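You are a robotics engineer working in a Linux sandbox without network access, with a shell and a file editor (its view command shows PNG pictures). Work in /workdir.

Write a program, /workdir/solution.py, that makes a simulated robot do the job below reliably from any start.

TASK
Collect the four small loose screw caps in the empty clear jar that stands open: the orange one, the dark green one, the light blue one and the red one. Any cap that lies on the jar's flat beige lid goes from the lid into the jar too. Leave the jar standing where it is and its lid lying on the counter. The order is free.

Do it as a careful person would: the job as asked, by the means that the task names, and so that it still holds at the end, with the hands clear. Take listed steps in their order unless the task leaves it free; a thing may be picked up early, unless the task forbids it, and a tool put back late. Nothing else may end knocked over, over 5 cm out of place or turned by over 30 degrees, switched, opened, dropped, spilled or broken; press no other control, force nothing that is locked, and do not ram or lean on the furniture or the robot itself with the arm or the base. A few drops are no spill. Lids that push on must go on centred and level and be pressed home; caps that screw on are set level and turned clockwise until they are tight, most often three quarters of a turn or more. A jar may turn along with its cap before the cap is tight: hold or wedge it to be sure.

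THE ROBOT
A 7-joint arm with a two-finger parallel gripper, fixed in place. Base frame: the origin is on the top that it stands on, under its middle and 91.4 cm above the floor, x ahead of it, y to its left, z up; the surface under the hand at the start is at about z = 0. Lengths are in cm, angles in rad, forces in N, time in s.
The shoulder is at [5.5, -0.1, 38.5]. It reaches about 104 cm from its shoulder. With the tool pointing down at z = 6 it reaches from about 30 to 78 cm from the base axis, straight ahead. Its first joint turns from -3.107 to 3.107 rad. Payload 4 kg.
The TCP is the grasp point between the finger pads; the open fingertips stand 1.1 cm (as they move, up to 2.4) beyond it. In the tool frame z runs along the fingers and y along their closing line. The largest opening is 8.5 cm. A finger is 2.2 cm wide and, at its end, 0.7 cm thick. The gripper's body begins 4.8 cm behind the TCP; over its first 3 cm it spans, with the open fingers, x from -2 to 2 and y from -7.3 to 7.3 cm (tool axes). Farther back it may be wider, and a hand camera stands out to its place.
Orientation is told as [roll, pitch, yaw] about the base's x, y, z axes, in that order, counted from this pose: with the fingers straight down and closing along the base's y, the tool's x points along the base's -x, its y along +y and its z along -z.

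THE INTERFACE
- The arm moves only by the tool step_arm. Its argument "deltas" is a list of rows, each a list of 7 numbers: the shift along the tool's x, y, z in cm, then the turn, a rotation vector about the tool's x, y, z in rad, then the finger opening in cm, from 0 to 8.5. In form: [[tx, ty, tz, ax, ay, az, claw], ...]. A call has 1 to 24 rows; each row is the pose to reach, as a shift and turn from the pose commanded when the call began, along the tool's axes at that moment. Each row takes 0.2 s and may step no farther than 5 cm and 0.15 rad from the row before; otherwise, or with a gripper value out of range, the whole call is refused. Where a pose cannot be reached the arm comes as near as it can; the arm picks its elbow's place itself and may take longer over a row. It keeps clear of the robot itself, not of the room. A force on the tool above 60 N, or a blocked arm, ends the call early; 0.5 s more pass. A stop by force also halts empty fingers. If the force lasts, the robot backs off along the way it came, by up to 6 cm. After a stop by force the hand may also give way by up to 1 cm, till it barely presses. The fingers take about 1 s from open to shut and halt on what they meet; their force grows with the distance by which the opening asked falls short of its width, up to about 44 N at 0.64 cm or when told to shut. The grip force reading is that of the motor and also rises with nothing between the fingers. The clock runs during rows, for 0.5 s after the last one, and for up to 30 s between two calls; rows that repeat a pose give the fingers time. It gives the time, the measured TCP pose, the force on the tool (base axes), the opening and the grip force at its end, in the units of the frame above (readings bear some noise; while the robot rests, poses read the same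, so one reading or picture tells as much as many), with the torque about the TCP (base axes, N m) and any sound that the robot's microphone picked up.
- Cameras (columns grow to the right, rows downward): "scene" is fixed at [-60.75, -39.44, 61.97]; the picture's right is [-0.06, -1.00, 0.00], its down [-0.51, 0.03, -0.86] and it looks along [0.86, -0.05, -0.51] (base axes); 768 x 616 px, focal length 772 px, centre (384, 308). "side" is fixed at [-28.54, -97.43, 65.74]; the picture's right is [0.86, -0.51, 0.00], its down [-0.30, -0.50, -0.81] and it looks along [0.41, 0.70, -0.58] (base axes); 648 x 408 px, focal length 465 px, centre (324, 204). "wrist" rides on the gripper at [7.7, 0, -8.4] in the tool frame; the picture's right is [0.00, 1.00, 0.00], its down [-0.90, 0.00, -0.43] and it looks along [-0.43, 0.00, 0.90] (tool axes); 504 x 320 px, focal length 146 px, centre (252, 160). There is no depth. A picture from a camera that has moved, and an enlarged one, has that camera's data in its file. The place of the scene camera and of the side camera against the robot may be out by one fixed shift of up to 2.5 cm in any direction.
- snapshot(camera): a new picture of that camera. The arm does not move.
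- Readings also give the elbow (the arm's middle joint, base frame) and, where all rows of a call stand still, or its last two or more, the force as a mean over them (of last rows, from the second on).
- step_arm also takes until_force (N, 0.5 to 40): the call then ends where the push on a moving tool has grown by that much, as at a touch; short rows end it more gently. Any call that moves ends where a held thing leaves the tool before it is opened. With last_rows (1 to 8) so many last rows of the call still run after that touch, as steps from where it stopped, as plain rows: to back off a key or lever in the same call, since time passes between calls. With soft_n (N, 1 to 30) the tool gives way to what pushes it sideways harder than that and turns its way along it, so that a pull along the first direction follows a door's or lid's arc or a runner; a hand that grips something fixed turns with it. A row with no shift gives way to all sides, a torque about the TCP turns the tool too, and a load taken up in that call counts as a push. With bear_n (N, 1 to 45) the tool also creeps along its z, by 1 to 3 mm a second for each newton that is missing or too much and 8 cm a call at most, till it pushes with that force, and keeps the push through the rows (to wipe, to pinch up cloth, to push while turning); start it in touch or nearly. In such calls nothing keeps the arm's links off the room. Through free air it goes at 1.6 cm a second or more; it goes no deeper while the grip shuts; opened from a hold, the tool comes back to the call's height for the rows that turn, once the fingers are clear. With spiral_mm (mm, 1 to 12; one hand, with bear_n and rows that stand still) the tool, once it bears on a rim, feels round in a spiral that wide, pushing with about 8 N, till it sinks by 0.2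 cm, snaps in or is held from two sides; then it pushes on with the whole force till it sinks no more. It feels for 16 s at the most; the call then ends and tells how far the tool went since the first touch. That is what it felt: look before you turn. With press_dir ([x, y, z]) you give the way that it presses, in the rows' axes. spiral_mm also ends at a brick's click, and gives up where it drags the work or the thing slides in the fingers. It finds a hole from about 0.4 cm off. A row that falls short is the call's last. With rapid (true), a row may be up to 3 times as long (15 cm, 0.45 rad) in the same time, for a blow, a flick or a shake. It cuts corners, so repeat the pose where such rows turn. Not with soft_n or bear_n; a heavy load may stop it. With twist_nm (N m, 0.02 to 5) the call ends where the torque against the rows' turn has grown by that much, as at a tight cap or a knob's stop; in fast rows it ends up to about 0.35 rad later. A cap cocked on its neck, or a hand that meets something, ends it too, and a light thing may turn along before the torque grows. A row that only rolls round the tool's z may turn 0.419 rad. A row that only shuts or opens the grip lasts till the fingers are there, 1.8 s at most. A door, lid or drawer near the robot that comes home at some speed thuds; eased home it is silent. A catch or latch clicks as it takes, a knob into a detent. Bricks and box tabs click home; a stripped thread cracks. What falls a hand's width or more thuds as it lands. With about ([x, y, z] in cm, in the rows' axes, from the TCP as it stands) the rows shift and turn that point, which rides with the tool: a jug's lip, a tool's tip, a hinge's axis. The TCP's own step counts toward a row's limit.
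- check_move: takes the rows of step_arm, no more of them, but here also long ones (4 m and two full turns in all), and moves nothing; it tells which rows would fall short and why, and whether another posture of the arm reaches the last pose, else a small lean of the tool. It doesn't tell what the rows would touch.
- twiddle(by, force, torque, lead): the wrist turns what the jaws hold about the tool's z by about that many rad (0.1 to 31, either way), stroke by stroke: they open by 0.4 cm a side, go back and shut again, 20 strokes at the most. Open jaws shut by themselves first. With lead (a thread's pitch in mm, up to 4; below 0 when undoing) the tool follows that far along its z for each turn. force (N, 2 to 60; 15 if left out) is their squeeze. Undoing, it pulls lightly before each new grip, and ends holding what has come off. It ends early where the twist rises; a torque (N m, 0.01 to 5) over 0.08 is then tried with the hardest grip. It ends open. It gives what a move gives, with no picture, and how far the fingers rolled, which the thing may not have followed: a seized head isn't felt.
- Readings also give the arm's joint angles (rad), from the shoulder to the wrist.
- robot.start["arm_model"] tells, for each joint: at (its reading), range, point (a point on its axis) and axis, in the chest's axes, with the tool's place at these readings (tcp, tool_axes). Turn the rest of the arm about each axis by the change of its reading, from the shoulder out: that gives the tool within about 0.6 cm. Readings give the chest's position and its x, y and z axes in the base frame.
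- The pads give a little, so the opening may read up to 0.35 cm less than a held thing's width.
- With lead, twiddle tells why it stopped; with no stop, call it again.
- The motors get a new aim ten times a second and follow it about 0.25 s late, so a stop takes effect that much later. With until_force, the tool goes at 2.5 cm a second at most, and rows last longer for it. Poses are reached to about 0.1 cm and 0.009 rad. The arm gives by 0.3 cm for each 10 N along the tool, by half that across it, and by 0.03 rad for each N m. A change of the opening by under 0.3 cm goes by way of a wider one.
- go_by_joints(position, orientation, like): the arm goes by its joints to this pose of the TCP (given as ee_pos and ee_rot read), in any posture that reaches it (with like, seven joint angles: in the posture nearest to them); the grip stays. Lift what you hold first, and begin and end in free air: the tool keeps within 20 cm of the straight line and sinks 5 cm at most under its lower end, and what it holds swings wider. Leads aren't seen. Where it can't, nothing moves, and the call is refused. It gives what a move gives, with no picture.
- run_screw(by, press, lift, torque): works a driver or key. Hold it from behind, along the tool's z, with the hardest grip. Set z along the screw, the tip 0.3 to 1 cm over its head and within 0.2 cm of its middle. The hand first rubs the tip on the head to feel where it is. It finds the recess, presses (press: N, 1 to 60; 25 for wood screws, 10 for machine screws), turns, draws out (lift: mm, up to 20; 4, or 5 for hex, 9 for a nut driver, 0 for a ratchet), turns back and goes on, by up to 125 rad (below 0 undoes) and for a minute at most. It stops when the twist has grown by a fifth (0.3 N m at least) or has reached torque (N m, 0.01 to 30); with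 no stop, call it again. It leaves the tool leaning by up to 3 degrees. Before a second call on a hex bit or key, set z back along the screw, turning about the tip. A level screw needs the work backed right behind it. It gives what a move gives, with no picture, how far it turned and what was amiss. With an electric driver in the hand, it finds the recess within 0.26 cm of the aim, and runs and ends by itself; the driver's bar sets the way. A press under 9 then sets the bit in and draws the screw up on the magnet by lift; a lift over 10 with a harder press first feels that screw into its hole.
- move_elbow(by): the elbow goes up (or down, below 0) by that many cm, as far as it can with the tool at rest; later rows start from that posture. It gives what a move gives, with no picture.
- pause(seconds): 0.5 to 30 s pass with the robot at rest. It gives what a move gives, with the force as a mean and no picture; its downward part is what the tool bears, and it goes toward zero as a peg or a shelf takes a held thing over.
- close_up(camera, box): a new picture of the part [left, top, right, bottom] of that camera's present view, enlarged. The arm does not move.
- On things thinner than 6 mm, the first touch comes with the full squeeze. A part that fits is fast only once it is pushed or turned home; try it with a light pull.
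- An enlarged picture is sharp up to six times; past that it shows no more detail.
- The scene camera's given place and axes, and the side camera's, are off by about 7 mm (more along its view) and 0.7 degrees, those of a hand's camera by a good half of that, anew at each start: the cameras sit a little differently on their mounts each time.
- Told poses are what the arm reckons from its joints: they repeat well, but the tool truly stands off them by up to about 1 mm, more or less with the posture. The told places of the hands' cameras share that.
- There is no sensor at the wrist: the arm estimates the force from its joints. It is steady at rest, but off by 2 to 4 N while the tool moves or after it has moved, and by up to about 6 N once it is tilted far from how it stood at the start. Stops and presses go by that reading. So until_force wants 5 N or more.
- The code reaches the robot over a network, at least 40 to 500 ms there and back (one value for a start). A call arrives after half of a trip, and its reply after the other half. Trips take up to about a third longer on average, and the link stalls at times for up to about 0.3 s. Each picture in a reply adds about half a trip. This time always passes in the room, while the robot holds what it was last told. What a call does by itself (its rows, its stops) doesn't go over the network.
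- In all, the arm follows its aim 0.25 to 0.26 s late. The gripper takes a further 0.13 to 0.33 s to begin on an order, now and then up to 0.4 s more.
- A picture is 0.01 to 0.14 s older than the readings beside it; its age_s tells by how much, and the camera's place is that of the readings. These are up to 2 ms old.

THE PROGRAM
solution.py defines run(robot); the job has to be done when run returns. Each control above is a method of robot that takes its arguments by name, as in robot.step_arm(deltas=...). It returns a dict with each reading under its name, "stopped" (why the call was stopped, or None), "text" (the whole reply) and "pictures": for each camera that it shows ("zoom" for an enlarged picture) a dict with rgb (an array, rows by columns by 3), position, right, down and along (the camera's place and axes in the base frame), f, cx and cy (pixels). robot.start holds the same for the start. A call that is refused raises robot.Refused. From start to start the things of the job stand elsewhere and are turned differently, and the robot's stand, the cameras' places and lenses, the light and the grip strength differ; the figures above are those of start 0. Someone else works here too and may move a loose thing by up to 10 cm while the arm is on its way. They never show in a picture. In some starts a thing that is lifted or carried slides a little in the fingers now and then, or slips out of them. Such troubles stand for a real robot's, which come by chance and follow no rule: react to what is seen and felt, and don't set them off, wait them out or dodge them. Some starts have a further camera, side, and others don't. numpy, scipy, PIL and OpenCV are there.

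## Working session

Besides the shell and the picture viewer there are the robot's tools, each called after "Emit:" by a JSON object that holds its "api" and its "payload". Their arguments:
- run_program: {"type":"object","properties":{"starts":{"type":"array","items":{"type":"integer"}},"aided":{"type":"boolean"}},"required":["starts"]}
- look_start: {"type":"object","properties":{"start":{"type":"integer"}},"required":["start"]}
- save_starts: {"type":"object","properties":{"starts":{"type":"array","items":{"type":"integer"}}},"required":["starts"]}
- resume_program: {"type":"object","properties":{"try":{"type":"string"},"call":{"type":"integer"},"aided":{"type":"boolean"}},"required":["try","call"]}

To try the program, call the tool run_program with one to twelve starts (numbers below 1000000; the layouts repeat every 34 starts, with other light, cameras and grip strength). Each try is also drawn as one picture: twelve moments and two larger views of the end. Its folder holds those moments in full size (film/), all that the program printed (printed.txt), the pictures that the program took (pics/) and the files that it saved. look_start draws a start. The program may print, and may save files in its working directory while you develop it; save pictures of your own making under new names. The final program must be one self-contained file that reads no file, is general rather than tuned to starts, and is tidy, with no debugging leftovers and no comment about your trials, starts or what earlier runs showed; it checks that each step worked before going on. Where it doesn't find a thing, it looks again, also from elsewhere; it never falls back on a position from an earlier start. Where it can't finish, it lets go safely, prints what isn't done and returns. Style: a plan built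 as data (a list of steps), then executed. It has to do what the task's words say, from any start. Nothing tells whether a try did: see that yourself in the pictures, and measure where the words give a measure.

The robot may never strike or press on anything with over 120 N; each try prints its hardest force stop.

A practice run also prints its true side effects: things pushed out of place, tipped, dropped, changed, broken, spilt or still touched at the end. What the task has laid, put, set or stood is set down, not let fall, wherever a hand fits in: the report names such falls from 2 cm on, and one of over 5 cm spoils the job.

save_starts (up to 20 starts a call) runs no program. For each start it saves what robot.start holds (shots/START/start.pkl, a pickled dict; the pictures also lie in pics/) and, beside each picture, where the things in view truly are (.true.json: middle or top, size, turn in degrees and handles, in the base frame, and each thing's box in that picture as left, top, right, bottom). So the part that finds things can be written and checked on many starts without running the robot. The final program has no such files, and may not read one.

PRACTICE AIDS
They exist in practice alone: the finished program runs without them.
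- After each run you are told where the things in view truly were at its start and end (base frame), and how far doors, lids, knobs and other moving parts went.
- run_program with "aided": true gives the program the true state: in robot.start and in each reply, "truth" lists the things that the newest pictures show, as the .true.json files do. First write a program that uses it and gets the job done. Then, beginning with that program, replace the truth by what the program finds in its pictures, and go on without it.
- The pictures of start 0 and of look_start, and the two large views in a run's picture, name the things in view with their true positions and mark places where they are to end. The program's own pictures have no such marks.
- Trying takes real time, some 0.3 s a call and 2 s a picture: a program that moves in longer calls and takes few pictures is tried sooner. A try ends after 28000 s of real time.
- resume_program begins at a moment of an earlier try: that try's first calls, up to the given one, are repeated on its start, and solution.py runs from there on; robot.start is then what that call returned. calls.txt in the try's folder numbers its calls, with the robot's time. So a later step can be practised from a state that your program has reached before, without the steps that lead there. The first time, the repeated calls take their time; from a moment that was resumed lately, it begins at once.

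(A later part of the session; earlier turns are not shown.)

```bash
cd /workdir; cat > show.py <<'E'
import pickle, json, sys, os
import numpy as np
s=pickle.load(open('shots/0/start.pkl','rb'))
for k,v in s.items():
    if k=='pictures':
        for c,p in v.items(): print(c,{a:(b.shape if a=='rgb' else b) for a,b in p.items()})
    else: print(k,v)
for i in range(40):
    s=pickle.load(open(f'shots/{i}/start.pkl','rb'))
    print('==',i,s['ee_pos'],s['ee_rot'],list(s['pictures']), s['pictures']['scene']['position'], s['pictures']['scene']['f'], s['pictures']['wrist']['f'], s['chest position'] if 'chest position' in s else '')
    seen={}
    for c in s['pictures']:
        t=json.load(open(f'shots/{i}/pics/000_{c}.true.json'))
        for th in t['things']:
            seen[(th['name'],tuple(th['centre']))]=th
    for k,th in seen.items():
        if th['name']!='kettle lid': print('   ',th['name'],th['centre'],th.get('size'),th.get('tilt'),th.get('foot_top_z'))
E
python3 show.py
```

```text
stopped None
text time: 0.0
ee_pos: [7.3, -41.83, 47.58]
ee_rot: [-0.002, 0.0, 0.0]
force: [0.0, 0.0, 0.0]
ft_torque: [0.0, 0.0, 0.0]
opening: 8.52
grasp_force: 0.0
joint angles: [-1.309, 0.248, 0.318, 1.356, -0.077, 1.548, -1.522]
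elbow: [8.21, -10.31, 79.19]
chest position: [0.01, -0.01, 38.48]
chest axes: [[1.0, 0.0, 0.0], [0.0, 1.0, 0.0], [0.0, 0.0, 1.0]]
time 0.0
ee_pos [7.3, -41.83, 47.58]
ee_rot [-0.002, 0.0, 0.0]
force [0.0, 0.0, 0.0]
ft_torque [0.0, 0.0, 0.0]
opening 8.52
grasp_force 0.0
joint angles [-1.309, 0.248, 0.318, 1.356, -0.077, 1.548, -1.522]
elbow [8.21, -10.31, 79.19]
chest position [0.01, -0.01, 38.48]
chest axes [[1.0, 0.0, 0.0], [0.0, 1.0, 0.0], [0.0, 0.0, 1.0]]
scene {'position': array([-60.75, -39.44,  61.97]), 'right': array([-0.0635, -0.998 ,  0.    ]), 'down': array([-0.5054,  0.0322, -0.8623]), 'along': array([ 0.8606, -0.0548, -0.5064]), 'f': 772.0, 'cx': 384.0, 'cy': 308.0, 'age_s': 0.067, 'rgb': (616, 768, 3)}
wrist {'position': array([ -0.46, -41.75,  55.97]), 'right': array([ 0.0021,  1.    , -0.0027]), 'down': array([ 9.024e-01, -8.000e-04,  4.309e-01]), 'along': array([ 0.4309, -0.0033, -0.9024]), 'f': 145.7, 'cx': 252.0, 'cy': 160.0, 'age_s': 0.03, 'rgb': (320, 504, 3)}
side {'position': array([-28.54, -97.43,  65.74]), 'right': array([ 0.8617, -0.5075,  0.    ]), 'down': array([-0.2962, -0.5029, -0.8121]), 'along': array([ 0.4121,  0.6997, -0.5836]), 'f': 464.9, 'cx': 324.0, 'cy': 204.0, 'age_s': 0.08, 'rgb': (408, 648, 3)}
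arm_model {'at': [-1.30987, 0.24819, 0.318, 1.35542, -0.07749, 1.54741, -1.5214], 'range': [[-3.05433, 3.05433], [-2.19911, 2.19911], [-3.05433, 3.05433], [0.03491, 2.53073], [-3.05433, 3.05433], [-2.04204, 2.04204], [-3.05433, 3.05433]], 'point': [[6.0, 0.0, -12.83], [5.48, -0.14, 0.0], [6.2, -5.29, 20.4], [8.17, -10.32, 40.74], [7.77, -31.16, 40.26], [7.26, -41.74, 40.04], [7.29, -41.78, 23.29]], 'axis': [[0.0, 0.0, 1.0], [0.9661, 0.258, 0.0], [-0.0634, 0.2373, -0.9694], [0.9959, -0.0477, -0.0768], [0.0494, 0.9986, 0.0208], [0.9988, -0.0495, 0.0006], [-0.0005, 0.0026, 1.0]], 'slides': [False, False, False, False, False, False, False], 'tcp': [7.3, -41.82, 9.09], 'tool_axes': [[-1.0, 0.0001, -0.0005], [0.0001, 1.0, -0.0026], [0.0005, -0.0026, -1.0]]}
== 0 [7.3, -41.83, 47.58] [-0.002, 0.0, 0.0] ['scene', 'wrist', 'side'] [-60.75 -39.44  61.97] 772.0 145.7 [0.01, -0.01, 38.48]
    orange bottle cap [3.0, -37.0, 2.3] [2.7, 2.6, 1.6] 0 [1.5, 3.1]
    clear jar [1.0, -52.0, 7.9] [9.6, 9.6, 15.8] 0 [0.0, 15.8]
    lid [3.0, -33.2, 2.3] [3.2, 3.2, 1.6] 0 [1.5, 3.1]
    lid [-6.0, -42.0, 0.9] [4.2, 4.2, 1.8] 0 [0.0, 1.8]
    lid [0.0, -64.0, 1.4] [3.6, 3.6, 2.8] 0 [0.0, 2.8]
== 1 [-3.57, -45.77, 40.88] [0.002, -0.002, -0.002] ['scene', 'wrist', 'side'] [-56.64 -27.48  67.37] 846.2 145.7 [0.01, 0.02, 38.49]
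    orange bottle cap [3.0, -32.0, 2.3] [2.7, 2.6, 1.6] 0 [1.5, 3.1]
    clear jar [1.0, -47.0, 7.9] [9.6, 9.6, 15.8] 0 [0.0, 15.8]
    lid [3.0, -28.2, 2.3] [3.2, 3.2, 1.6] 0 [1.5, 3.1]
    lid [-6.0, -37.0, 0.9] [4.2, 4.2, 1.8] 0 [0.0, 1.8]
    lid [0.0, -59.0, 1.4] [3.6, 3.6, 2.8] 0 [0.0, 2.8]
    lid [3.0, -30.0, 0.8] [8.2, 8.1, 1.5] 0 [0.0, 1.5]
    kitchen scale tare button [14.4, -57.5, 1.9] None None None
== 2 [-1.36, -37.63, 47.26] [0.0, 0.0, 0.0] ['scene', 'wrist', 'side'] [-49.81 -47.53  76.93] 846.2 145.7 [0.03, 0.03, 38.47]
    orange bottle cap [3.0, -37.0, 2.3] [2.7, 2.6, 1.6] 0 [1.5, 3.1]
    clear jar [1.0, -52.0, 7.9] [9.6, 9.6, 15.8] 0 [0.0, 15.8]
    lid [3.0, -33.2, 2.3] [3.2, 3.2, 1.6] 0 [1.5, 3.1]
    lid [-6.0, -42.0, 0.9] [4.2, 4.2, 1.8] 0 [0.0, 1.8]
    lid [0.0, -64.0, 1.4] [3.6, 3.6, 2.8] 0 [0.0, 2.8]
== 3 [-16.05, -34.04, 40.2] [0.0, 0.0, 0.0] ['scene', 'wrist', 'side'] [-59.95 -31.1   70.26] 845.8 145.7 [-0.0, -0.01, 38.47]
    orange bottle cap [3.0, -32.0, 2.3] [2.7, 2.6, 1.6] 0 [1.5, 3.1]
    clear jar [1.0, -47.0, 7.9] [9.6, 9.6, 15.8] 0 [0.0, 15.8]
    lid [3.0, -28.2, 2.3] [3.2, 3.2, 1.6] 0 [1.5, 3.1]
    lid [-6.0, -37.0, 0.9] [4.2, 4.2, 1.8] 0 [0.0, 1.8]
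    lid [0.0, -59.0, 1.4] [3.6, 3.6, 2.8] 0 [0.0, 2.8]
    lid [3.0, -30.0, 0.8] [8.2, 8.1, 1.5] 0 [0.0, 1.5]
== 4 [10.87, -36.03, 45.53] [-0.002, -0.002, 0.0] ['scene', 'wrist', 'side'] [-42.9  -18.04  75.4 ] 817.0 145.7 [-0.0, -0.01, 38.48]
    orange bottle cap [3.0, -32.0, 2.3] [2.7, 2.6, 1.6] 0 [1.5, 3.1]
    clear jar [1.0, -47.0, 7.9] [9.6, 9.6, 15.8] 0 [0.0, 15.8]
    lid [3.0, -28.2, 2.3] [3.2, 3.2, 1.6] 0 [1.5, 3.1]
    lid [-6.0, -37.0, 0.9] [4.2, 4.2, 1.8] 0 [0.0, 1.8]
    lid [0.0, -59.0, 1.4] [3.6, 3.6, 2.8] 0 [0.0, 2.8]
    lid [41.5, -45.0, 15.4] [7.7, 7.6, 1.5] 0 [14.7, 16.2]
    kettle switch [23.3, -28.8, 3.8] None None None
    kettle [33.0, -26.4, 11.4] [21.9, 15.6, 19.6] 0 [1.6, 21.2]
== 5 [27.8, -45.41, 34.93] [-0.002, 0.0, 0.002] ['scene', 'wrist', 'side'] [-40.92  -3.32  59.29] 677.0 145.7 [0.01, -0.0, 38.49]
    orange bottle cap [3.0, -32.0, 2.3] [2.7, 2.6, 1.6] 0 [1.5, 3.1]
    clear jar [1.0, -47.0, 7.9] [9.6, 9.6, 15.8] 0 [0.0, 15.8]
    lid [3.0, -28.2, 2.3] [3.2, 3.2, 1.6] 0 [1.5, 3.1]
    lid [-6.0, -37.0, 0.9] [4.2, 4.2, 1.8] 0 [0.0, 1.8]
    lid [0.0, -59.0, 1.4] [3.6, 3.6, 2.8] 0 [0.0, 2.8]
    lid [41.5, -45.0, 15.4] [7.7, 7.6, 1.5] 0 [14.7, 16.2]
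    jar of rice [41.5, -45.0, 7.9] [9.0, 9.0, 15.8] 0 [0.0, 15.8]
    oil bottle [43.8, -54.8, 10.9] [6.0, 6.0, 21.8] 0 [0.0, 21.8]
    kettle [33.0, -26.4, 11.4] [21.9, 15.6, 19.6] 0 [1.6, 21.2]
    kitchen scale [23.0, -52.0, 0.9] [17.0, 22.0, 1.8] 0 [0.0, 1.8]
    kettle switch [23.3, -28.8, 3.8] None None None
    kitchen scale tare button [14.4, -57.5, 1.9] None None None
    kettle base plug [48.8, -14.0, 21.6] [3.6, 4.0, 4.3] 90 [19.6, 23.6]
    kettle base [33.0, -23.2, 1.2] [17.9, 17.9, 2.3] 0 [0.0, 2.3]
    cereal bowl [37.0, -70.0, 3.4] [15.0, 14.8, 6.8] 0 [0.0, 6.8]
== 6 [-23.0, -29.87, 47.17] [-0.002, 0.002, 0.002] ['scene', 'wrist', 'side'] [-26.63 -93.75  77.39] 754.4 145.7 [-0.01, 0.02, 38.48]
    orange bottle cap [3.0, -37.0, 2.3] [2.7, 2.6, 1.6] 0 [1.5, 3.1]
    clear jar [1.0, -52.0, 7.9] [9.6, 9.6, 15.8] 0 [0.0, 15.8]
    lid [3.0, -33.2, 2.3] [3.2, 3.2, 1.6] 0 [1.5, 3.1]
    lid [-6.0, -42.0, 0.9] [4.2, 4.2, 1.8] 0 [0.0, 1.8]
    lid [0.0, -64.0, 1.4] [3.6, 3.6, 2.8] 0 [0.0, 2.8]
== 7 [37.01, -36.97, 34.9] [0.0, 0.0, 0.002] ['scene', 'wrist', 'side'] [-27.66 -28.75  82.21] 801.3 145.7 [-0.01, -0.01, 38.48]
    orange bottle cap [3.0, -42.0, 2.3] [2.7, 2.6, 1.6] 0 [1.5, 3.1]
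    clear jar [1.0, -57.0, 7.9] [9.6, 9.6, 15.8] 0 [0.0, 15.8]
    lid [3.0, -38.2, 2.3] [3.2, 3.2, 1.6] 0 [1.5, 3.1]
    lid [-6.0, -47.0, 0.9] [4.2, 4.2, 1.8] 0 [0.0, 1.8]
    lid [0.0, -69.0, 1.4] [3.6, 3.6, 2.8] 0 [0.0, 2.8]
    kettle base plug [48.8, -24.0, 21.6] [3.6, 4.0, 4.3] 90 [19.6, 23.6]
    lid [41.5, -55.0, 15.4] [7.7, 7.6, 1.5] 0 [14.7, 16.2]
    kettle [33.0, -36.4, 11.4] [21.9, 15.6, 19.6] 0 [1.6, 21.2]
    lid [40.0, -13.0, 13.4] [8.9, 8.8, 1.5] 0 [12.7, 14.2]
    kettle base cord [46.4, -24.6, 6.8] None None None
    jar of rice [41.5, -55.0, 7.9] [9.0, 9.0, 15.8] 0 [0.0, 15.8]
    kettle switch [23.3, -38.8, 3.8] None None None
    kettle base [33.0, -33.2, 1.2] [17.9, 17.9, 2.3] 0 [0.0, 2.3]
    jar of ground coffee [40.0, -13.0, 6.9] [9.6, 9.6, 13.8] 0 [0.0, 13.8]
    oil bottle [43.5, -64.7, 10.9] [6.0, 6.0, 21.8] 0 [0.0, 21.8]
== 8 [39.22, -42.2, 34.93] [-0.002, 0.0, 0.0] ['scene', 'wrist', 'side'] [-21.54 -84.18  78.58] 732.7 145.7 [-0.01, -0.0, 38.48]
    orange bottle cap [3.0, -37.0, 2.3] [2.7, 2.6, 1.6] 0 [1.5, 3.1]
    clear jar [1.0, -52.0, 7.9] [9.6, 9.6, 15.8] 0 [0.0, 15.8]
    lid [3.0, -33.2, 2.3] [3.2, 3.2, 1.6] 0 [1.5, 3.1]
    lid [-6.0, -42.0, 0.9] [4.2, 4.2, 1.8] 0 [0.0, 1.8]
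    lid [0.0, -64.0, 1.4] [3.6, 3.6, 2.8] 0 [0.0, 2.8]
    lid [41.5, -50.0, 15.4] [7.7, 7.6, 1.5] 0 [14.7, 16.2]
    kettle base plug [48.8, -19.0, 21.6] [3.6, 4.0, 4.3] 90 [19.6, 23.6]
    jar of rice [41.5, -50.0, 7.9] [9.0, 9.0, 15.8] 0 [0.0, 15.8]
    kettle [33.0, -31.4, 11.4] [21.9, 15.6, 19.6] 0 [1.6, 21.2]
    oil bottle [40.8, -60.6, 10.9] [6.0, 6.0, 21.8] 0 [0.0, 21.8]
    kettle switch [23.3, -33.8, 3.8] None None None
    kettle base cord [46.4, -19.6, 6.8] None None None
    kettle base [33.0, -28.2, 1.2] [17.9, 17.9, 2.3] 0 [0.0, 2.3]
    lid [40.0, -8.0, 13.4] [8.9, 8.8, 1.5] 0 [12.7, 14.2]
    kitchen scale [23.0, -57.0, 0.9] [17.0, 22.0, 1.8] 0 [0.0, 1.8]
== 9 [3.6, -45.87, 39.26] [0.0, 0.0, 0.0] ['scene', 'wrist', 'side'] [-58.11 -72.84  58.52] 789.5 145.7 [0.01, 0.0, 38.48]
    orange bottle cap [3.0, -37.0, 2.3] [2.7, 2.6, 1.6] 0 [1.5, 3.1]
    clear jar [1.0, -52.0, 7.9] [9.6, 9.6, 15.8] 0 [0.0, 15.8]
    lid [3.0, -33.2, 2.3] [3.2, 3.2, 1.6] 0 [1.5, 3.1]
    lid [-6.0, -42.0, 0.9] [4.2, 4.2, 1.8] 0 [0.0, 1.8]
    lid [0.0, -64.0, 1.4] [3.6, 3.6, 2.8] 0 [0.0, 2.8]
    lid [3.0, -35.0, 0.8] [8.2, 8.1, 1.5] 0 [0.0, 1.5]
    kitchen scale tare button [14.4, -62.5, 1.9] None None None
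    kettle switch [23.3, -33.8, 3.8] None None None
    kitchen scale [23.0, -57.0, 0.9] [17.0, 22.0, 1.8] 0 [0.0, 1.8]
    lid [41.5, -50.0, 15.4] [7.7, 7.6, 1.5] 0 [14.7, 16.2]
== 10 [4.02, -45.84, 38.18] [0.0, -0.001, 0.002] ['scene', 'wrist', 'side'] [-59.72 -53.6   64.81] 817.7 145.7 [0.0, -0.01, 38.49]
    orange bottle cap [3.0, -37.0, 2.3] [2.7, 2.6, 1.6] 0 [1.5, 3.1]
    clear jar [1.0, -52.0, 7.9] [9.6, 9.6, 15.8] 0 [0.0, 15.8]
    lid [3.0, -33.2, 2.3] [3.2, 3.2, 1.6] 0 [1.5, 3.1]
    lid [-6.0, -42.0, 0.9] [4.2, 4.2, 1.8] 0 [0.0, 1.8]
    lid [0.0, -64.0, 1.4] [3.6, 3.6, 2.8] 0 [0.0, 2.8]
    lid [3.0, -35.0, 0.8] [8.2, 8.1, 1.5] 0 [0.0, 1.5]
    kettle switch [23.3, -33.8, 3.8] None None None
    kitchen scale tare button [14.4, -62.5, 1.9] None None None
    kitchen scale [23.0, -57.0, 0.9] [17.0, 22.0, 1.8] 0 [0.0, 1.8]
    lid [41.5, -50.0, 15.4] [7.7, 7.6, 1.5] 0 [14.7, 16.2]
    kettle [33.0, -31.4, 11.4] [21.9, 15.6, 19.6] 0 [1.6, 21.2]
== 11 [13.26, -44.06, 43.04] [0.0, 0.0, 0.0] ['scene', 'wrist', 'side'] [-31.31 -89.98  64.25] 712.0 145.7 [0.01, -0.01, 38.49]
    orange bottle cap [3.0, -32.0, 2.3] [2.7, 2.6, 1.6] 0 [1.5, 3.1]
    clear jar [1.0, -47.0, 7.9] [9.6, 9.6, 15.8] 0 [0.0, 15.8]
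    lid [3.0, -28.2, 2.3] [3.2, 3.2, 1.6] 0 [1.5, 3.1]
    lid [-6.0, -37.0, 0.9] [4.2, 4.2, 1.8] 0 [0.0, 1.8]
    lid [0.0, -59.0, 1.4] [3.6, 3.6, 2.8] 0 [0.0, 2.8]
    lid [41.5, -45.0, 15.4] [7.7, 7.6, 1.5] 0 [14.7, 16.2]
    kitchen scale tare button [14.4, -57.5, 1.9] None None None
    kettle switch [23.3, -28.8, 3.8] None None None
    kitchen scale [23.0, -52.0, 0.9] [17.0, 22.0, 1.8] 0 [0.0, 1.8]
    kettle [33.0, -26.4, 11.4] [21.9, 15.6, 19.6] 0 [1.6, 21.2]
== 12 [-1.52, -45.95, 38.33] [0.0, 0.0, 0.0] ['scene', 'wrist', 'side'] [-58.23 -72.44  61.97] 816.6 145.7 [0.01, -0.01, 38.49]
    orange bottle cap [3.0, -42.0, 2.3] [2.7, 2.6, 1.6] 0 [1.5, 3.1]
    clear jar [1.0, -57.0, 7.9] [9.6, 9.6, 15.8] 0 [0.0, 15.8]
    lid [3.0, -38.2, 2.3] [3.2, 3.2, 1.6] 0 [1.5, 3.1]
    lid [-6.0, -47.0, 0.9] [4.2, 4.2, 1.8] 0 [0.0, 1.8]
    lid [0.0, -69.0, 1.4] [3.6, 3.6, 2.8] 0 [0.0, 2.8]
    lid [3.0, -40.0, 0.8] [8.2, 8.1, 1.5] 0 [0.0, 1.5]
    kettle switch [23.3, -38.8, 3.8] None None None
== 13 [18.21, -32.97, 34.93] [-0.002, 0.002, 0.0] ['scene', 'wrist', 'side'] [-21.33 -85.    78.69] 706.1 145.7 [-0.02, -0.0, 38.48]
    orange bottle cap [3.0, -37.0, 2.3] [2.7, 2.6, 1.6] 0 [1.5, 3.1]
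    clear jar [1.0, -52.0, 7.9] [9.6, 9.6, 15.8] 0 [0.0, 15.8]
    lid [3.0, -33.2, 2.3] [3.2, 3.2, 1.6] 0 [1.5, 3.1]
    lid [-6.0, -42.0, 0.9] [4.2, 4.2, 1.8] 0 [0.0, 1.8]
    lid [0.0, -64.0, 1.4] [3.6, 3.6, 2.8] 0 [0.0, 2.8]
    kettle [33.0, -31.4, 11.4] [21.9, 15.6, 19.6] 0 [1.6, 21.2]
    kettle switch [23.3, -33.8, 3.8] None None None
    lid [41.5, -50.0, 15.4] [7.7, 7.6, 1.5] 0 [14.7, 16.2]
    kettle base plug [48.8, -19.0, 21.6] [3.6, 4.0, 4.3] 90 [19.6, 23.6]
    lid [3.0, -35.0, 0.8] [8.2, 8.1, 1.5] 0 [0.0, 1.5]
    kettle base [33.0, -28.2, 1.2] [17.9, 17.9, 2.3] 0 [0.0, 2.3]
    lid [40.0, -8.0, 13.4] [8.9, 8.8, 1.5] 0 [12.7, 14.2]
    jar of rice [41.5, -50.0, 7.9] [9.0, 9.0, 15.8] 0 [0.0, 15.8]
    measuring jug [22.0, -5.0, 7.3] [17.3, 12.0, 14.5] 0 [0.0, 14.5]
    kitchen scale [23.0, -57.0, 0.9] [17.0, 22.0, 1.8] 0 [0.0, 1.8]
== 14 [17.11, -33.5, 34.9] [0.0, 0.0, 0.0] ['scene', 'wrist', 'side'] [-38.11  -4.52  63.68] 716.1 145.7 [-0.01, 0.0, 38.48]
    orange bottle cap [3.0, -37.0, 2.3] [2.7, 2.6, 1.6] 0 [1.5, 3.1]
    clear jar [1.0, -52.0, 7.9] [9.6, 9.6, 15.8] 0 [0.0, 15.8]
    lid [3.0, -33.2, 2.3] [3.2, 3.2, 1.6] 0 [1.5, 3.1]
    lid [-6.0, -42.0, 0.9] [4.2, 4.2, 1.8] 0 [0.0, 1.8]
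    lid [0.0, -64.0, 1.4] [3.6, 3.6, 2.8] 0 [0.0, 2.8]
    kettle [33.0, -31.4, 11.4] [21.9, 15.6, 19.6] 0 [1.6, 21.2]
    kettle switch [23.3, -33.8, 3.8] None None None
    lid [41.5, -50.0, 15.4] [7.7, 7.6, 1.5] 0 [14.7, 16.2]
    lid [3.0, -35.0, 0.8] [8.2, 8.1, 1.5] 0 [0.0, 1.5]
    kettle base plug [48.8, -19.0, 21.6] [3.6, 4.0, 4.3] 90 [19.6, 23.6]
    kettle base [33.0, -28.2, 1.2] [17.9, 17.9, 2.3] 0 [0.0, 2.3]
    lid [40.0, -8.0, 13.4] [8.9, 8.8, 1.5] 0 [12.7, 14.2]
    jar of rice [41.5, -50.0, 7.9] [9.0, 9.0, 15.8] 0 [0.0, 15.8]
    measuring jug [22.0, -5.0, 7.3] [17.3, 12.0, 14.5] 0 [0.0, 14.5]
    kitchen scale [23.0, -57.0, 0.9] [17.0, 22.0, 1.8] 0 [0.0, 1.8]
== 15 [-3.88, -37.45, 47.31] [-0.002, 0.002, 0.0] ['scene', 'wrist', 'side'] [-60.92 -65.42  58.68] 805.4 145.7 [0.01, 0.0, 38.48]
    orange bottle cap [3.0, -37.0, 2.3] [2.7, 2.6, 1.6] 0 [1.5, 3.1]
    clear jar [1.0, -52.0, 7.9] [9.6, 9.6, 15.8] 0 [0.0, 15.8]
    lid [3.0, -33.2, 2.3] [3.2, 3.2, 1.6] 0 [1.5, 3.1]
    lid [-6.0, -42.0, 0.9] [4.2, 4.2, 1.8] 0 [0.0, 1.8]
    lid [0.0, -64.0, 1.4] [3.6, 3.6, 2.8] 0 [0.0, 2.8]
== 16 [27.45, -36.9, 34.92] [0.0, 0.0, 0.0] ['scene', 'wrist', 'side'] [-34.94 -23.51  78.7 ] 824.7 145.7 [0.02, -0.01, 38.48]
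    orange bottle cap [3.0, -32.0, 2.3] [2.7, 2.6, 1.6] 0 [1.5, 3.1]
    clear jar [1.0, -47.0, 7.9] [9.6, 9.6, 15.8] 0 [0.0, 15.8]
    lid [3.0, -28.2, 2.3] [3.2, 3.2, 1.6] 0 [1.5, 3.1]
    lid [-6.0, -37.0, 0.9] [4.2, 4.2, 1.8] 0 [0.0, 1.8]
    lid [0.0, -59.0, 1.4] [3.6, 3.6, 2.8] 0 [0.0, 2.8]
    lid [41.5, -45.0, 15.4] [7.7, 7.6, 1.5] 0 [14.7, 16.2]
    kettle [33.0, -26.4, 11.4] [21.9, 15.6, 19.6] 0 [1.6, 21.2]
    jar of rice [41.5, -45.0, 7.9] [9.0, 9.0, 15.8] 0 [0.0, 15.8]
    kettle switch [23.3, -28.8, 3.8] None None None
    kettle base plug [48.8, -14.0, 21.6] [3.6, 4.0, 4.3] 90 [19.6, 23.6]
    oil bottle [44.9, -55.9, 10.9] [6.0, 6.0, 21.8] 0 [0.0, 21.8]
    kettle base [33.0, -23.2, 1.2] [17.9, 17.9, 2.3] 0 [0.0, 2.3]
    kitchen scale [23.0, -52.0, 0.9] [17.0, 22.0, 1.8] 0 [0.0, 1.8]
    kettle base cord [46.4, -14.6, 6.8] None None None
    kitchen scale tare button [14.4, -57.5, 1.9] None None None
== 17 [3.42, -47.8, 38.12] [0.0, 0.0, 0.0] ['scene', 'wrist', 'side'] [-51.63 -73.88  66.99] 827.5 145.7 [-0.0, -0.02, 38.48]
    orange bottle cap [3.0, -37.0, 2.3] [2.7, 2.6, 1.6] 0 [1.5, 3.1]
    clear jar [1.0, -52.0, 7.9] [9.6, 9.6, 15.8] 0 [0.0, 15.8]
    lid [3.0, -33.2, 2.3] [3.2, 3.2, 1.6] 0 [1.5, 3.1]
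< truncated lines 218-232 >
...[1.5, 3.1]
    clear jar [1.0, -52.0, 7.9] [9.6, 9.6, 15.8] 0 [0.0, 15.8]
    lid [3.0, -33.2, 2.3] [3.2, 3.2, 1.6] 0 [1.5, 3.1]
    lid [-6.0, -42.0, 0.9] [4.2, 4.2, 1.8] 0 [0.0, 1.8]
    lid [0.0, -64.0, 1.4] [3.6, 3.6, 2.8] 0 [0.0, 2.8]
    lid [41.5, -50.0, 15.4] [7.7, 7.6, 1.5] 0 [14.7, 16.2]
    kettle base plug [48.8, -19.0, 21.6] [3.6, 4.0, 4.3] 90 [19.6, 23.6]
    kettle [33.0, -31.4, 11.4] [21.9, 15.6, 19.6] 0 [1.6, 21.2]
    jar of rice [41.5, -50.0, 7.9] [9.0, 9.0, 15.8] 0 [0.0, 15.8]
    oil bottle [41.9, -59.6, 10.9] [6.0, 6.0, 21.8] 0 [0.0, 21.8]
    kettle switch [23.3, -33.8, 3.8] None None None
    kettle base cord [46.4, -19.6, 6.8] None None None
    kettle base [33.0, -28.2, 1.2] [17.9, 17.9, 2.3] 0 [0.0, 2.3]
    lid [40.0, -8.0, 13.4] [8.9, 8.8, 1.5] 0 [12.7, 14.2]
    kitchen scale [23.0, -57.0, 0.9] [17.0, 22.0, 1.8] 0 [0.0, 1.8]
== 20 [-3.35, -45.77, 37.95] [0.002, -0.002, -0.002] ['scene', 'wrist', 'side'] [-49.34 -20.24  67.13] 846.2 145.7 [-0.0, 0.01, 38.47]
    orange bottle cap [3.0, -42.0, 2.3] [2.7, 2.6, 1.6] 0 [1.5, 3.1]
    clear jar [1.0, -57.0, 7.9] [9.6, 9.6, 15.8] 0 [0.0, 15.8]
    lid [3.0, -38.2, 2.3] [3.2, 3.2, 1.6] 0 [1.5, 3.1]
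    lid [-6.0, -47.0, 0.9] [4.2, 4.2, 1.8] 0 [0.0, 1.8]
    lid [0.0, -69.0, 1.4] [3.6, 3.6, 2.8] 0 [0.0, 2.8]
    lid [3.0, -40.0, 0.8] [8.2, 8.1, 1.5] 0 [0.0, 1.5]
    kettle switch [23.3, -38.8, 3.8] None None None
== 21 [6.9, -45.42, 39.48] [0.0, 0.0, 0.0] ['scene', 'wrist', 'side'] [-87.68 -66.11  82.38] 846.2 145.7 [0.02, 0.0, 38.47]
    orange bottle cap [3.0, -37.0, 2.3] [2.7, 2.6, 1.6] 0 [1.5, 3.1]
    clear jar [1.0, -52.0, 7.9] [9.6, 9.6, 15.8] 0 [0.0, 15.8]
    lid [3.0, -33.2, 2.3] [3.2, 3.2, 1.6] 0 [1.5, 3.1]
    lid [-6.0, -42.0, 0.9] [4.2, 4.2, 1.8] 0 [0.0, 1.8]
    lid [0.0, -64.0, 1.4] [3.6, 3.6, 2.8] 0 [0.0, 2.8]
    lid [3.0, -35.0, 0.8] [8.2, 8.1, 1.5] 0 [0.0, 1.5]
    kettle switch [23.3, -33.8, 3.8] None None None
    kitchen scale tare button [14.4, -62.5, 1.9] None None None
    lid [41.5, -50.0, 15.4] [7.7, 7.6, 1.5] 0 [14.7, 16.2]
    kitchen scale [23.0, -57.0, 0.9] [17.0, 22.0, 1.8] 0 [0.0, 1.8]
    kettle [33.0, -31.4, 11.4] [21.9, 15.6, 19.6] 0 [1.6, 21.2]
== 22 [31.82, -31.96, 34.9] [0.0, 0.0, 0.0] ['scene', 'wrist', 'side'] [-42.8  -75.85  63.15] 727.0 145.7 [0.01, -0.02, 38.49]
    orange bottle cap [3.0, -37.0, 2.3] [2.7, 2.6, 1.6] 0 [1.5, 3.1]
    clear jar [1.0, -52.0, 7.9] [9.6, 9.6, 15.8] 0 [0.0, 15.8]
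    lid [3.0, -33.2, 2.3] [3.2, 3.2, 1.6] 0 [1.5, 3.1]
    lid [-6.0, -42.0, 0.9] [4.2, 4.2, 1.8] 0 [0.0, 1.8]
    lid [0.0, -64.0, 1.4] [3.6, 3.6, 2.8] 0 [0.0, 2.8]
    kettle base plug [48.8, -19.0, 21.6] [3.6, 4.0, 4.3] 90 [19.6, 23.6]
    kettle [33.0, -31.4, 11.4] [21.9, 15.6, 19.6] 0 [1.6, 21.2]
    lid [41.5, -50.0, 15.4] [7.7, 7.6, 1.5] 0 [14.7, 16.2]
    kettle switch [23.3, -33.8, 3.8] None None None
    lid [40.0, -8.0, 13.4] [8.9, 8.8, 1.5] 0 [12.7, 14.2]
    kettle base cord [46.4, -19.6, 6.8] None None None
    kettle base [33.0, -28.2, 1.2] [17.9, 17.9, 2.3] 0 [0.0, 2.3]
    jar of rice [41.5, -50.0, 7.9] [9.0, 9.0, 15.8] 0 [0.0, 15.8]
    jar of ground coffee [40.0, -8.0, 6.9] [9.6, 9.6, 13.8] 0 [0.0, 13.8]
    oil bottle [41.3, -60.2, 10.9] [6.0, 6.0, 21.8] 0 [0.0, 21.8]
== 23 [-16.63, -33.73, 44.04] [0.0, 0.0, 0.0] ['scene', 'wrist', 'side'] [-84.71   0.15  79.53] 846.2 145.7 [0.0, -0.01, 38.48]
    orange bottle cap [3.0, -37.0, 2.3] [2.7, 2.6, 1.6] 0 [1.5, 3.1]
    clear jar [1.0, -52.0, 7.9] [9.6, 9.6, 15.8] 0 [0.0, 15.8]
    lid [3.0, -33.2, 2.3] [3.2, 3.2, 1.6] 0 [1.5, 3.1]
    lid [-6.0, -42.0, 0.9] [4.2, 4.2, 1.8] 0 [0.0, 1.8]
    lid [0.0, -64.0, 1.4] [3.6, 3.6, 2.8] 0 [0.0, 2.8]
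== 24 [-19.53, -32.11, 38.88] [0.0, 0.0, 0.002] ['scene', 'wrist', 'side'] [-54.8  -40.31  79.08] 846.2 145.7 [0.01, 0.01, 38.48]
    orange bottle cap [3.0, -32.0, 2.3] [2.7, 2.6, 1.6] 0 [1.5, 3.1]
    clear jar [1.0, -47.0, 7.9] [9.6, 9.6, 15.8] 0 [0.0, 15.8]
    lid [3.0, -28.2, 2.3] [3.2, 3.2, 1.6] 0 [1.5, 3.1]
    lid [-6.0, -37.0, 0.9] [4.2, 4.2, 1.8] 0 [0.0, 1.8]
    lid [0.0, -59.0, 1.4] [3.6, 3.6, 2.8] 0 [0.0, 2.8]
    lid [3.0, -30.0, 0.8] [8.2, 8.1, 1.5] 0 [0.0, 1.5]
== 25 [-6.19, -37.02, 44.97] [0.003, 0.0, -0.002] ['scene', 'wrist', 'side'] [-92.54 -30.57  76.7 ] 846.2 145.7 [-0.01, -0.01, 38.46]
    orange bottle cap [3.0, -37.0, 2.3] [2.7, 2.6, 1.6] 0 [1.5, 3.1]
    clear jar [1.0, -52.0, 7.9] [9.6, 9.6, 15.8] 0 [0.0, 15.8]
    lid [3.0, -33.2, 2.3] [3.2, 3.2, 1.6] 0 [1.5, 3.1]
    lid [-6.0, -42.0, 0.9] [4.2, 4.2, 1.8] 0 [0.0, 1.8]
    lid [0.0, -64.0, 1.4] [3.6, 3.6, 2.8] 0 [0.0, 2.8]
    lid [3.0, -35.0, 0.8] [8.2, 8.1, 1.5] 0 [0.0, 1.5]
== 26 [18.0, -33.02, 34.9] [0.0, 0.0, -0.003] ['scene', 'wrist', 'side'] [ -26.35 -101.     58.3 ] 678.0 145.7 [0.02, 0.0, 38.48]
    orange bottle cap [3.0, -37.0, 2.3] [2.7, 2.6, 1.6] 0 [1.5, 3.1]
    clear jar [1.0, -52.0, 7.9] [9.6, 9.6, 15.8] 0 [0.0, 15.8]
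    lid [3.0, -33.2, 2.3] [3.2, 3.2, 1.6] 0 [1.5, 3.1]
    lid [-6.0, -42.0, 0.9] [4.2, 4.2, 1.8] 0 [0.0, 1.8]
    lid [0.0, -64.0, 1.4] [3.6, 3.6, 2.8] 0 [0.0, 2.8]
    kettle [33.0, -31.4, 11.4] [21.9, 15.6, 19.6] 0 [1.6, 21.2]
    kettle switch [23.3, -33.8, 3.8] None None None
    lid [41.5, -50.0, 15.4] [7.7, 7.6, 1.5] 0 [14.7, 16.2]
    kettle base plug [48.8, -19.0, 21.6] [3.6, 4.0, 4.3] 90 [19.6, 23.6]
    lid [3.0, -35.0, 0.8] [8.2, 8.1, 1.5] 0 [0.0, 1.5]
    kettle base [33.0, -28.2, 1.2] [17.9, 17.9, 2.3] 0 [0.0, 2.3]
    lid [40.0, -8.0, 13.4] [8.9, 8.8, 1.5] 0 [12.7, 14.2]
    jar of rice [41.5, -50.0, 7.9] [9.0, 9.0, 15.8] 0 [0.0, 15.8]
    measuring jug [22.0, -5.0, 7.3] [17.3, 12.0, 14.5] 0 [0.0, 14.5]
    kitchen scale [23.0, -57.0, 0.9] [17.0, 22.0, 1.8] 0 [0.0, 1.8]
== 27 [-24.96, -28.21, 39.66] [-0.002, 0.0, 0.0] ['scene', 'wrist', 'side'] [-27.92 -79.13  84.92] 805.6 145.7 [0.01, 0.0, 38.49]
    orange bottle cap [3.0, -32.0, 2.3] [2.7, 2.6, 1.6] 0 [1.5, 3.1]
    clear jar [1.0, -47.0, 7.9] [9.6, 9.6, 15.8] 0 [0.0, 15.8]
    lid [3.0, -28.2, 2.3] [3.2, 3.2, 1.6] 0 [1.5, 3.1]
    lid [-6.0, -37.0, 0.9] [4.2, 4.2, 1.8] 0 [0.0, 1.8]
    lid [0.0, -59.0, 1.4] [3.6, 3.6, 2.8] 0 [0.0, 2.8]
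== 28 [-11.15, -35.94, 47.4] [0.0, 0.0, 0.0] ['scene', 'wrist', 'side'] [-51.   -35.93  77.24] 846.2 145.7 [0.01, -0.01, 38.47]
    orange bottle cap [3.0, -32.0, 2.3] [2.7, 2.6, 1.6] 0 [1.5, 3.1]
    clear jar [1.0, -47.0, 7.9] [9.6, 9.6, 15.8] 0 [0.0, 15.8]
    lid [3.0, -28.2, 2.3] [3.2, 3.2, 1.6] 0 [1.5, 3.1]
    lid [-6.0, -37.0, 0.9] [4.2, 4.2, 1.8] 0 [0.0, 1.8]
    lid [0.0, -59.0, 1.4] [3.6, 3.6, 2.8] 0 [0.0, 2.8]
== 29 [12.95, -35.31, 42.39] [0.0, 0.0, 0.002] ['scene', 'wrist', 'side'] [-62.24 -39.39 108.72] 846.2 145.7 [0.0, 0.01, 38.48]
    orange bottle cap [3.0, -37.0, 2.3] [2.7, 2.6, 1.6] 0 [1.5, 3.1]
    clear jar [1.0, -52.0, 7.9] [9.6, 9.6, 15.8] 0 [0.0, 15.8]
    lid [3.0, -33.2, 2.3] [3.2, 3.2, 1.6] 0 [1.5, 3.1]
    lid [-6.0, -42.0, 0.9] [4.2, 4.2, 1.8] 0 [0.0, 1.8]
    lid [0.0, -64.0, 1.4] [3.6, 3.6, 2.8] 0 [0.0, 2.8]
    kettle [33.0, -31.3, 11.4] [21.9, 15.6, 19.6] 0 [1.6, 21.2]
    kettle switch [23.3, -33.8, 3.8] None None None
    lid [41.5, -50.0, 15.4] [7.7, 7.6, 1.5] 0 [14.7, 16.2]
    lid [3.0, -35.0, 0.8] [8.2, 8.1, 1.5] 0 [0.0, 1.5]
    kettle base plug [48.8, -19.0, 21.6] [3.6, 4.0, 4.3] 90 [19.6, 23.6]
== 30 [4.39, -45.21, 43.85] [-0.002, 0.0, 0.0] ['scene', 'wrist', 'side'] [-62.04 -46.9   61.88] 789.4 145.7 [-0.0, -0.01, 38.48]
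    orange bottle cap [3.0, -37.0, 2.3] [2.7, 2.6, 1.6] 0 [1.5, 3.1]
    clear jar [1.0, -52.0, 7.9] [9.6, 9.6, 15.8] 0 [0.0, 15.8]
    lid [3.0, -33.2, 2.3] [3.2, 3.2, 1.6] 0 [1.5, 3.1]
    lid [-6.0, -42.0, 0.9] [4.2, 4.2, 1.8] 0 [0.0, 1.8]
    lid [0.0, -64.0, 1.4] [3.6, 3.6, 2.8] 0 [0.0, 2.8]
    lid [3.0, -35.0, 0.8] [8.2, 8.1, 1.5] 0 [0.0, 1.5]
== 31 [15.66, -34.24, 34.85] [0.0, 0.0, 0.007] ['scene', 'wrist', 'side'] [-48.44 -63.68  70.05] 846.2 145.7 [0.0, 0.01, 38.47]
    orange bottle cap [3.0, -37.0, 2.3] [2.7, 2.6, 1.6] 0 [1.5, 3.1]
    clear jar [1.0, -52.0, 7.9] [9.6, 9.6, 15.8] 0 [0.0, 15.8]
    lid [3.0, -33.2, 2.3] [3.2, 3.2, 1.6] 0 [1.5, 3.1]
    lid [-6.0, -42.0, 0.9] [4.2, 4.2, 1.8] 0 [0.0, 1.8]
    lid [0.0, -64.0, 1.4] [3.6, 3.6, 2.8] 0 [0.0, 2.8]
    kettle [33.0, -31.3, 11.4] [21.9, 15.6, 19.6] 0 [1.6, 21.2]
    kettle switch [23.3, -33.8, 3.8] None None None
    lid [41.5, -50.0, 15.4] [7.7, 7.6, 1.5] 0 [14.7, 16.2]
    lid [3.0, -35.0, 0.8] [8.2, 8.1, 1.5] 0 [0.0, 1.5]
    kettle base plug [48.8, -19.0, 21.6] [3.6, 4.0, 4.3] 90 [19.6, 23.6]
    kettle base [33.0, -28.2, 1.2] [17.9, 17.9, 2.3] 0 [0.0, 2.3]
    jar of rice [41.5, -50.0, 7.9] [9.0, 9.0, 15.8] 0 [0.0, 15.8]
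    kitchen scale [23.0, -57.0, 0.9] [17.0, 22.0, 1.8] 0 [0.0, 1.8]
    measuring jug [22.0, -5.0, 7.3] [17.3, 12.0, 14.5] 0 [0.0, 14.5]
    lid [40.0, -8.0, 13.4] [8.9, 8.8, 1.5] 0 [12.7, 14.2]
== 32 [31.9, -48.76, 34.92] [-0.001, -0.002, 0.001] ['scene', 'wrist', 'side'] [-50.91 -34.97  60.19] 682.6 145.7 [0.0, -0.01, 38.48]
    orange bottle cap [3.0, -37.0, 2.3] [2.7, 2.6, 1.6] 0 [1.5, 3.1]
    clear jar [1.0, -52.0, 7.9] [9.6, 9.6, 15.8] 0 [0.0, 15.8]
    lid [3.0, -33.2, 2.3] [3.2, 3.2, 1.6] 0 [1.5, 3.1]
    lid [-6.0, -42.0, 0.9] [4.2, 4.2, 1.8] 0 [0.0, 1.8]
    lid [0.0, -64.0, 1.4] [3.6, 3.6, 2.8] 0 [0.0, 2.8]
    lid [41.5, -50.0, 15.4] [7.7, 7.6, 1.5] 0 [14.7, 16.2]
    jar of rice [41.5, -50.0, 7.9] [9.0, 9.0, 15.8] 0 [0.0, 15.8]
    oil bottle [43.4, -60.4, 10.9] [6.0, 6.0, 21.8] 0 [0.0, 21.8]
    kettle [33.0, -31.4, 11.4] [21.9, 15.6, 19.6] 0 [1.6, 21.2]
    kettle switch [23.3, -33.8, 3.8] None None None
    kitchen scale [23.0, -57.0, 0.9] [17.0, 22.0, 1.8] 0 [0.0, 1.8]
    kettle base plug [48.8, -19.0, 21.6] [3.6, 4.0, 4.3] 90 [19.6, 23.6]
    kettle base [33.0, -28.2, 1.2] [17.9, 17.9, 2.3] 0 [0.0, 2.3]
    kitchen scale tare button [14.4, -62.5, 1.9] None None None
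    egg [37.0, -75.0, 2.9] [5.6, 4.3, 4.2] 0 [0.8, 5.0]
== 33 [-5.47, -37.22, 42.31] [0.0, 0.0, 0.0] ['scene', 'wrist', 'side'] [-53.55 -48.35  73.11] 846.2 145.7 [-0.01, -0.0, 38.47]
    orange bottle cap [3.0, -37.0, 2.3] [2.7, 2.6, 1.6] 0 [1.5, 3.1]
    clear jar [1.0, -52.0, 7.9] [9.6, 9.6, 15.8] 0 [0.0, 15.8]
    lid [3.0, -33.2, 2.3] [3.2, 3.2, 1.6] 0 [1.5, 3.1]
    lid [-6.0, -42.0, 0.9] [4.2, 4.2, 1.8] 0 [0.0, 1.8]
    lid [0.0, -64.0, 1.4] [3.6, 3.6, 2.8] 0 [0.0, 2.8]
    lid [3.0, -35.0, 0.8] [8.2, 8.1, 1.5] 0 [0.0, 1.5]
== 34 [-24.75, -28.36, 40.59] [-0.001, 0.0, 0.0] ['scene', 'wrist', 'side'] [-57.19 -46.56  80.42] 846.2 145.7 [0.01, -0.01, 38.48]
    orange bottle cap [3.0, -37.0, 2.3] [2.7, 2.6, 1.6] 0 [1.5, 3.1]
    clear jar [1.0, -52.0, 7.9] [9.6, 9.6, 15.8] 0 [0.0, 15.8]
    lid [3.0, -33.2, 2.3] [3.2, 3.2, 1.6] 0 [1.5, 3.1]
    lid [-6.0, -42.0, 0.9] [4.2, 4.2, 1.8] 0 [0.0, 1.8]
    lid [0.0, -64.0, 1.4] [3.6, 3.6, 2.8] 0 [0.0, 2.8]
== 35 [41.47, -40.68, 34.91] [-0.002, 0.0, 0.002] ['scene', 'wrist', 'side'] [-10.78 -78.85  85.31] 744.1 145.7 [0.01, 0.01, 38.48]
    orange bottle cap [3.0, -32.0, 2.3] [2.7, 2.6, 1.6] 0 [1.5, 3.1]
    clear jar [1.0, -47.0, 7.9] [9.6, 9.6, 15.8] 0 [0.0, 15.8]
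    lid [3.0, -28.2, 2.3] [3.2, 3.2, 1.6] 0 [1.5, 3.1]
    lid [-6.0, -37.0, 0.9] [4.2, 4.2, 1.8] 0 [0.0, 1.8]
    lid [0.0, -59.0, 1.4] [3.6, 3.6, 2.8] 0 [0.0, 2.8]
    lid [41.5, -45.0, 15.4] [7.7, 7.6, 1.5] 0 [14.7, 16.2]
    jar of rice [41.5, -45.0, 7.9] [9.0, 9.0, 15.8] 0 [0.0, 15.8]
    oil bottle [40.8, -56.0, 10.9] [6.0, 6.0, 21.8] 0 [0.0, 21.8]
    kettle base plug [48.8, -14.0, 21.6] [3.6, 4.0, 4.3] 90 [19.6, 23.6]
    kettle [33.0, -26.4, 11.4] [21.9, 15.6, 19.6] 0 [1.6, 21.2]
    kettle switch [23.3, -28.8, 3.8] None None None
    kettle base cord [46.4, -14.6, 6.8] None None None
    kettle base [33.0, -23.2, 1.2] [17.9, 17.9, 2.3] 0 [0.0, 2.3]
    kitchen scale [23.0, -52.0, 0.9] [17.0, 22.0, 1.8] 0 [0.0, 1.8]
    lid [40.0, -3.0, 13.4] [8.9, 8.8, 1.5] 0 [12.7, 14.2]
== 36 [-3.16, -37.47, 43.53] [0.0, -0.001, -0.003] ['scene', 'wrist', 'side'] [-42.86 -52.54  82.33] 846.2 145.7 [-0.01, 0.01, 38.48]
    orange bottle cap [3.0, -37.0, 2.3] [2.7, 2.6, 1.6] 0 [1.5, 3.1]
    clear jar [1.0, -52.0, 7.9] [9.6, 9.6, 15.8] 0 [0.0, 15.8]
    lid [3.0, -33.2, 2.3] [3.2, 3.2, 1.6] 0 [1.5, 3.1]
    lid [-6.0, -42.0, 0.9] [4.2, 4.2, 1.8] 0 [0.0, 1.8]
    lid [0.0, -64.0, 1.4] [3.6, 3.6, 2.8] 0 [0.0, 2.8]
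    lid [3.0, -35.0, 0.8] [8.2, 8.1, 1.5] 0 [0.0, 1.5]
== 37 [28.54, -39.76, 34.89] [-0.002, 0.0, 0.0] ['scene', 'wrist', 'side'] [-35.82  -4.32  66.51] 709.8 145.7 [-0.01, -0.01, 38.47]
    orange bottle cap [3.0, -32.0, 2.3] [2.7, 2.6, 1.6] 0 [1.5, 3.1]
    clear jar [1.0, -47.0, 7.9] [9.6, 9.6, 15.8] 0 [0.0, 15.8]
    lid [3.0, -28.2, 2.3] [3.2, 3.2, 1.6] 0 [1.5, 3.1]
    lid [-6.0, -37.0, 0.9] [4.2, 4.2, 1.8] 0 [0.0, 1.8]
    lid [0.0, -59.0, 1.4] [3.6, 3.6, 2.8] 0 [0.0, 2.8]
    lid [41.5, -45.0, 15.4] [7.7, 7.6, 1.5] 0 [14.7, 16.2]
    kettle [33.0, -26.4, 11.4] [21.9, 15.6, 19.6] 0 [1.6, 21.2]
    jar of rice [41.5, -45.0, 7.9] [9.0, 9.0, 15.8] 0 [0.0, 15.8]
    oil bottle [41.1, -54.8, 10.9] [6.0, 6.0, 21.8] 0 [0.0, 21.8]
    kettle switch [23.3, -28.8, 3.8] None None None
    kettle base plug [48.8, -14.0, 21.6] [3.6, 4.0, 4.3] 90 [19.6, 23.6]
    kitchen scale [23.0, -52.0, 0.9] [17.0, 22.0, 1.8] 0 [0.0, 1.8]
    kettle base [33.0, -23.2, 1.2] [17.9, 17.9, 2.3] 0 [0.0, 2.3]
    kitchen scale tare button [14.4, -57.5, 1.9] None None None
    kettle base cord [46.4, -14.6, 6.8] None None None
== 38 [-17.83, -33.12, 40.8] [0.0, 0.0, 0.0] ['scene', 'wrist', 'side'] [-59.57 -67.85  65.28] 846.2 145.7 [0.01, -0.0, 38.49]
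    orange bottle cap [3.0, -32.0, 2.3] [2.7, 2.6, 1.6] 0 [1.5, 3.1]
    clear jar [1.0, -47.0, 7.9] [9.6, 9.6, 15.8] 0 [0.0, 15.8]
    lid [3.0, -28.2, 2.3] [3.2, 3.2, 1.6] 0 [1.5, 3.1]
    lid [-6.0, -37.0, 0.9] [4.2, 4.2, 1.8] 0 [0.0, 1.8]
    lid [0.0, -59.0, 1.4] [3.6, 3.6, 2.8] 0 [0.0, 2.8]
    lid [3.0, -30.0, 0.8] [8.2, 8.1, 1.5] 0 [0.0, 1.5]
== 39 [17.7, -33.15, 34.86] [0.003, -0.002, 0.002] ['scene', 'wrist', 'side'] [-44.71 -75.56  63.04] 755.5 145.7 [-0.0, -0.01, 38.48]
    orange bottle cap [3.0, -32.0, 2.3] [2.7, 2.6, 1.6] 0 [1.5, 3.1]
    clear jar [1.0, -47.0, 7.9] [9.6, 9.6, 15.8] 0 [0.0, 15.8]
    lid [3.0, -28.2, 2.3] [3.2, 3.2, 1.6] 0 [1.5, 3.1]
    lid [-6.0, -37.0, 0.9] [4.2, 4.2, 1.8] 0 [0.0, 1.8]
    lid [0.0, -59.0, 1.4] [3.6, 3.6, 2.8] 0 [0.0, 2.8]
    kettle [33.0, -26.4, 11.4] [21.9, 15.6, 19.6] 0 [1.6, 21.2]
    kettle switch [23.3, -28.8, 3.8] None None None
    lid [41.5, -45.0, 15.4] [7.7, 7.6, 1.5] 0 [14.7, 16.2]
    lid [3.0, -30.0, 0.8] [8.2, 8.1, 1.5] 0 [0.0, 1.5]
    kettle base plug [48.8, -14.0, 21.6] [3.6, 4.0, 4.3] 90 [19.6, 23.6]
    jar of rice [41.5, -45.0, 7.9] [9.0, 9.0, 15.8] 0 [0.0, 15.8]
    kettle base [33.0, -23.2, 1.2] [17.9, 17.9, 2.3] 0 [0.0, 2.3]
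    kitchen scale [23.0, -52.0, 0.9] [17.0, 22.0, 1.8] 0 [0.0, 1.8]
    kitchen scale tare button [14.4, -57.5, 1.9] None None None
    oil bottle [43.8, -54.8, 10.9] [6.0, 6.0, 21.8] 0 [0.0, 21.8]
```

```bash
cd /workdir; mkdir -p view; cat > sheet.py <<'E'
import pickle, numpy as np, cv2
def sheet(cam, ids, w, h, cols, name):
    ims=[]
    for i in ids:
        s=pickle.load(open(f'shots/{i}/start.pkl','rb'))
        im=cv2.resize(s['pictures'][cam]['rgb'][...,::-1].copy(),(w,h),interpolation=cv2.INTER_AREA)
        cv2.putText(im,str(i),(5,20),0,0.7,(0,255,255),2)
        ims.append(im)
    while len(ims)%cols: ims.append(np.zeros_like(ims[0]))
    cv2.imwrite(name,np.vstack([np.hstack(ims[r:r+cols]) for r in range(0,len(ims),cols)]))
sheet('scene',range(20),384,308,5,'view/scene_a.png')
sheet('wrist',range(12),504,320,3,'view/wrist_a.png')
sheet('side',range(20),389,245,5,'view/side_a.png')
E
python3 sheet.py
```

```text
(no output)
```

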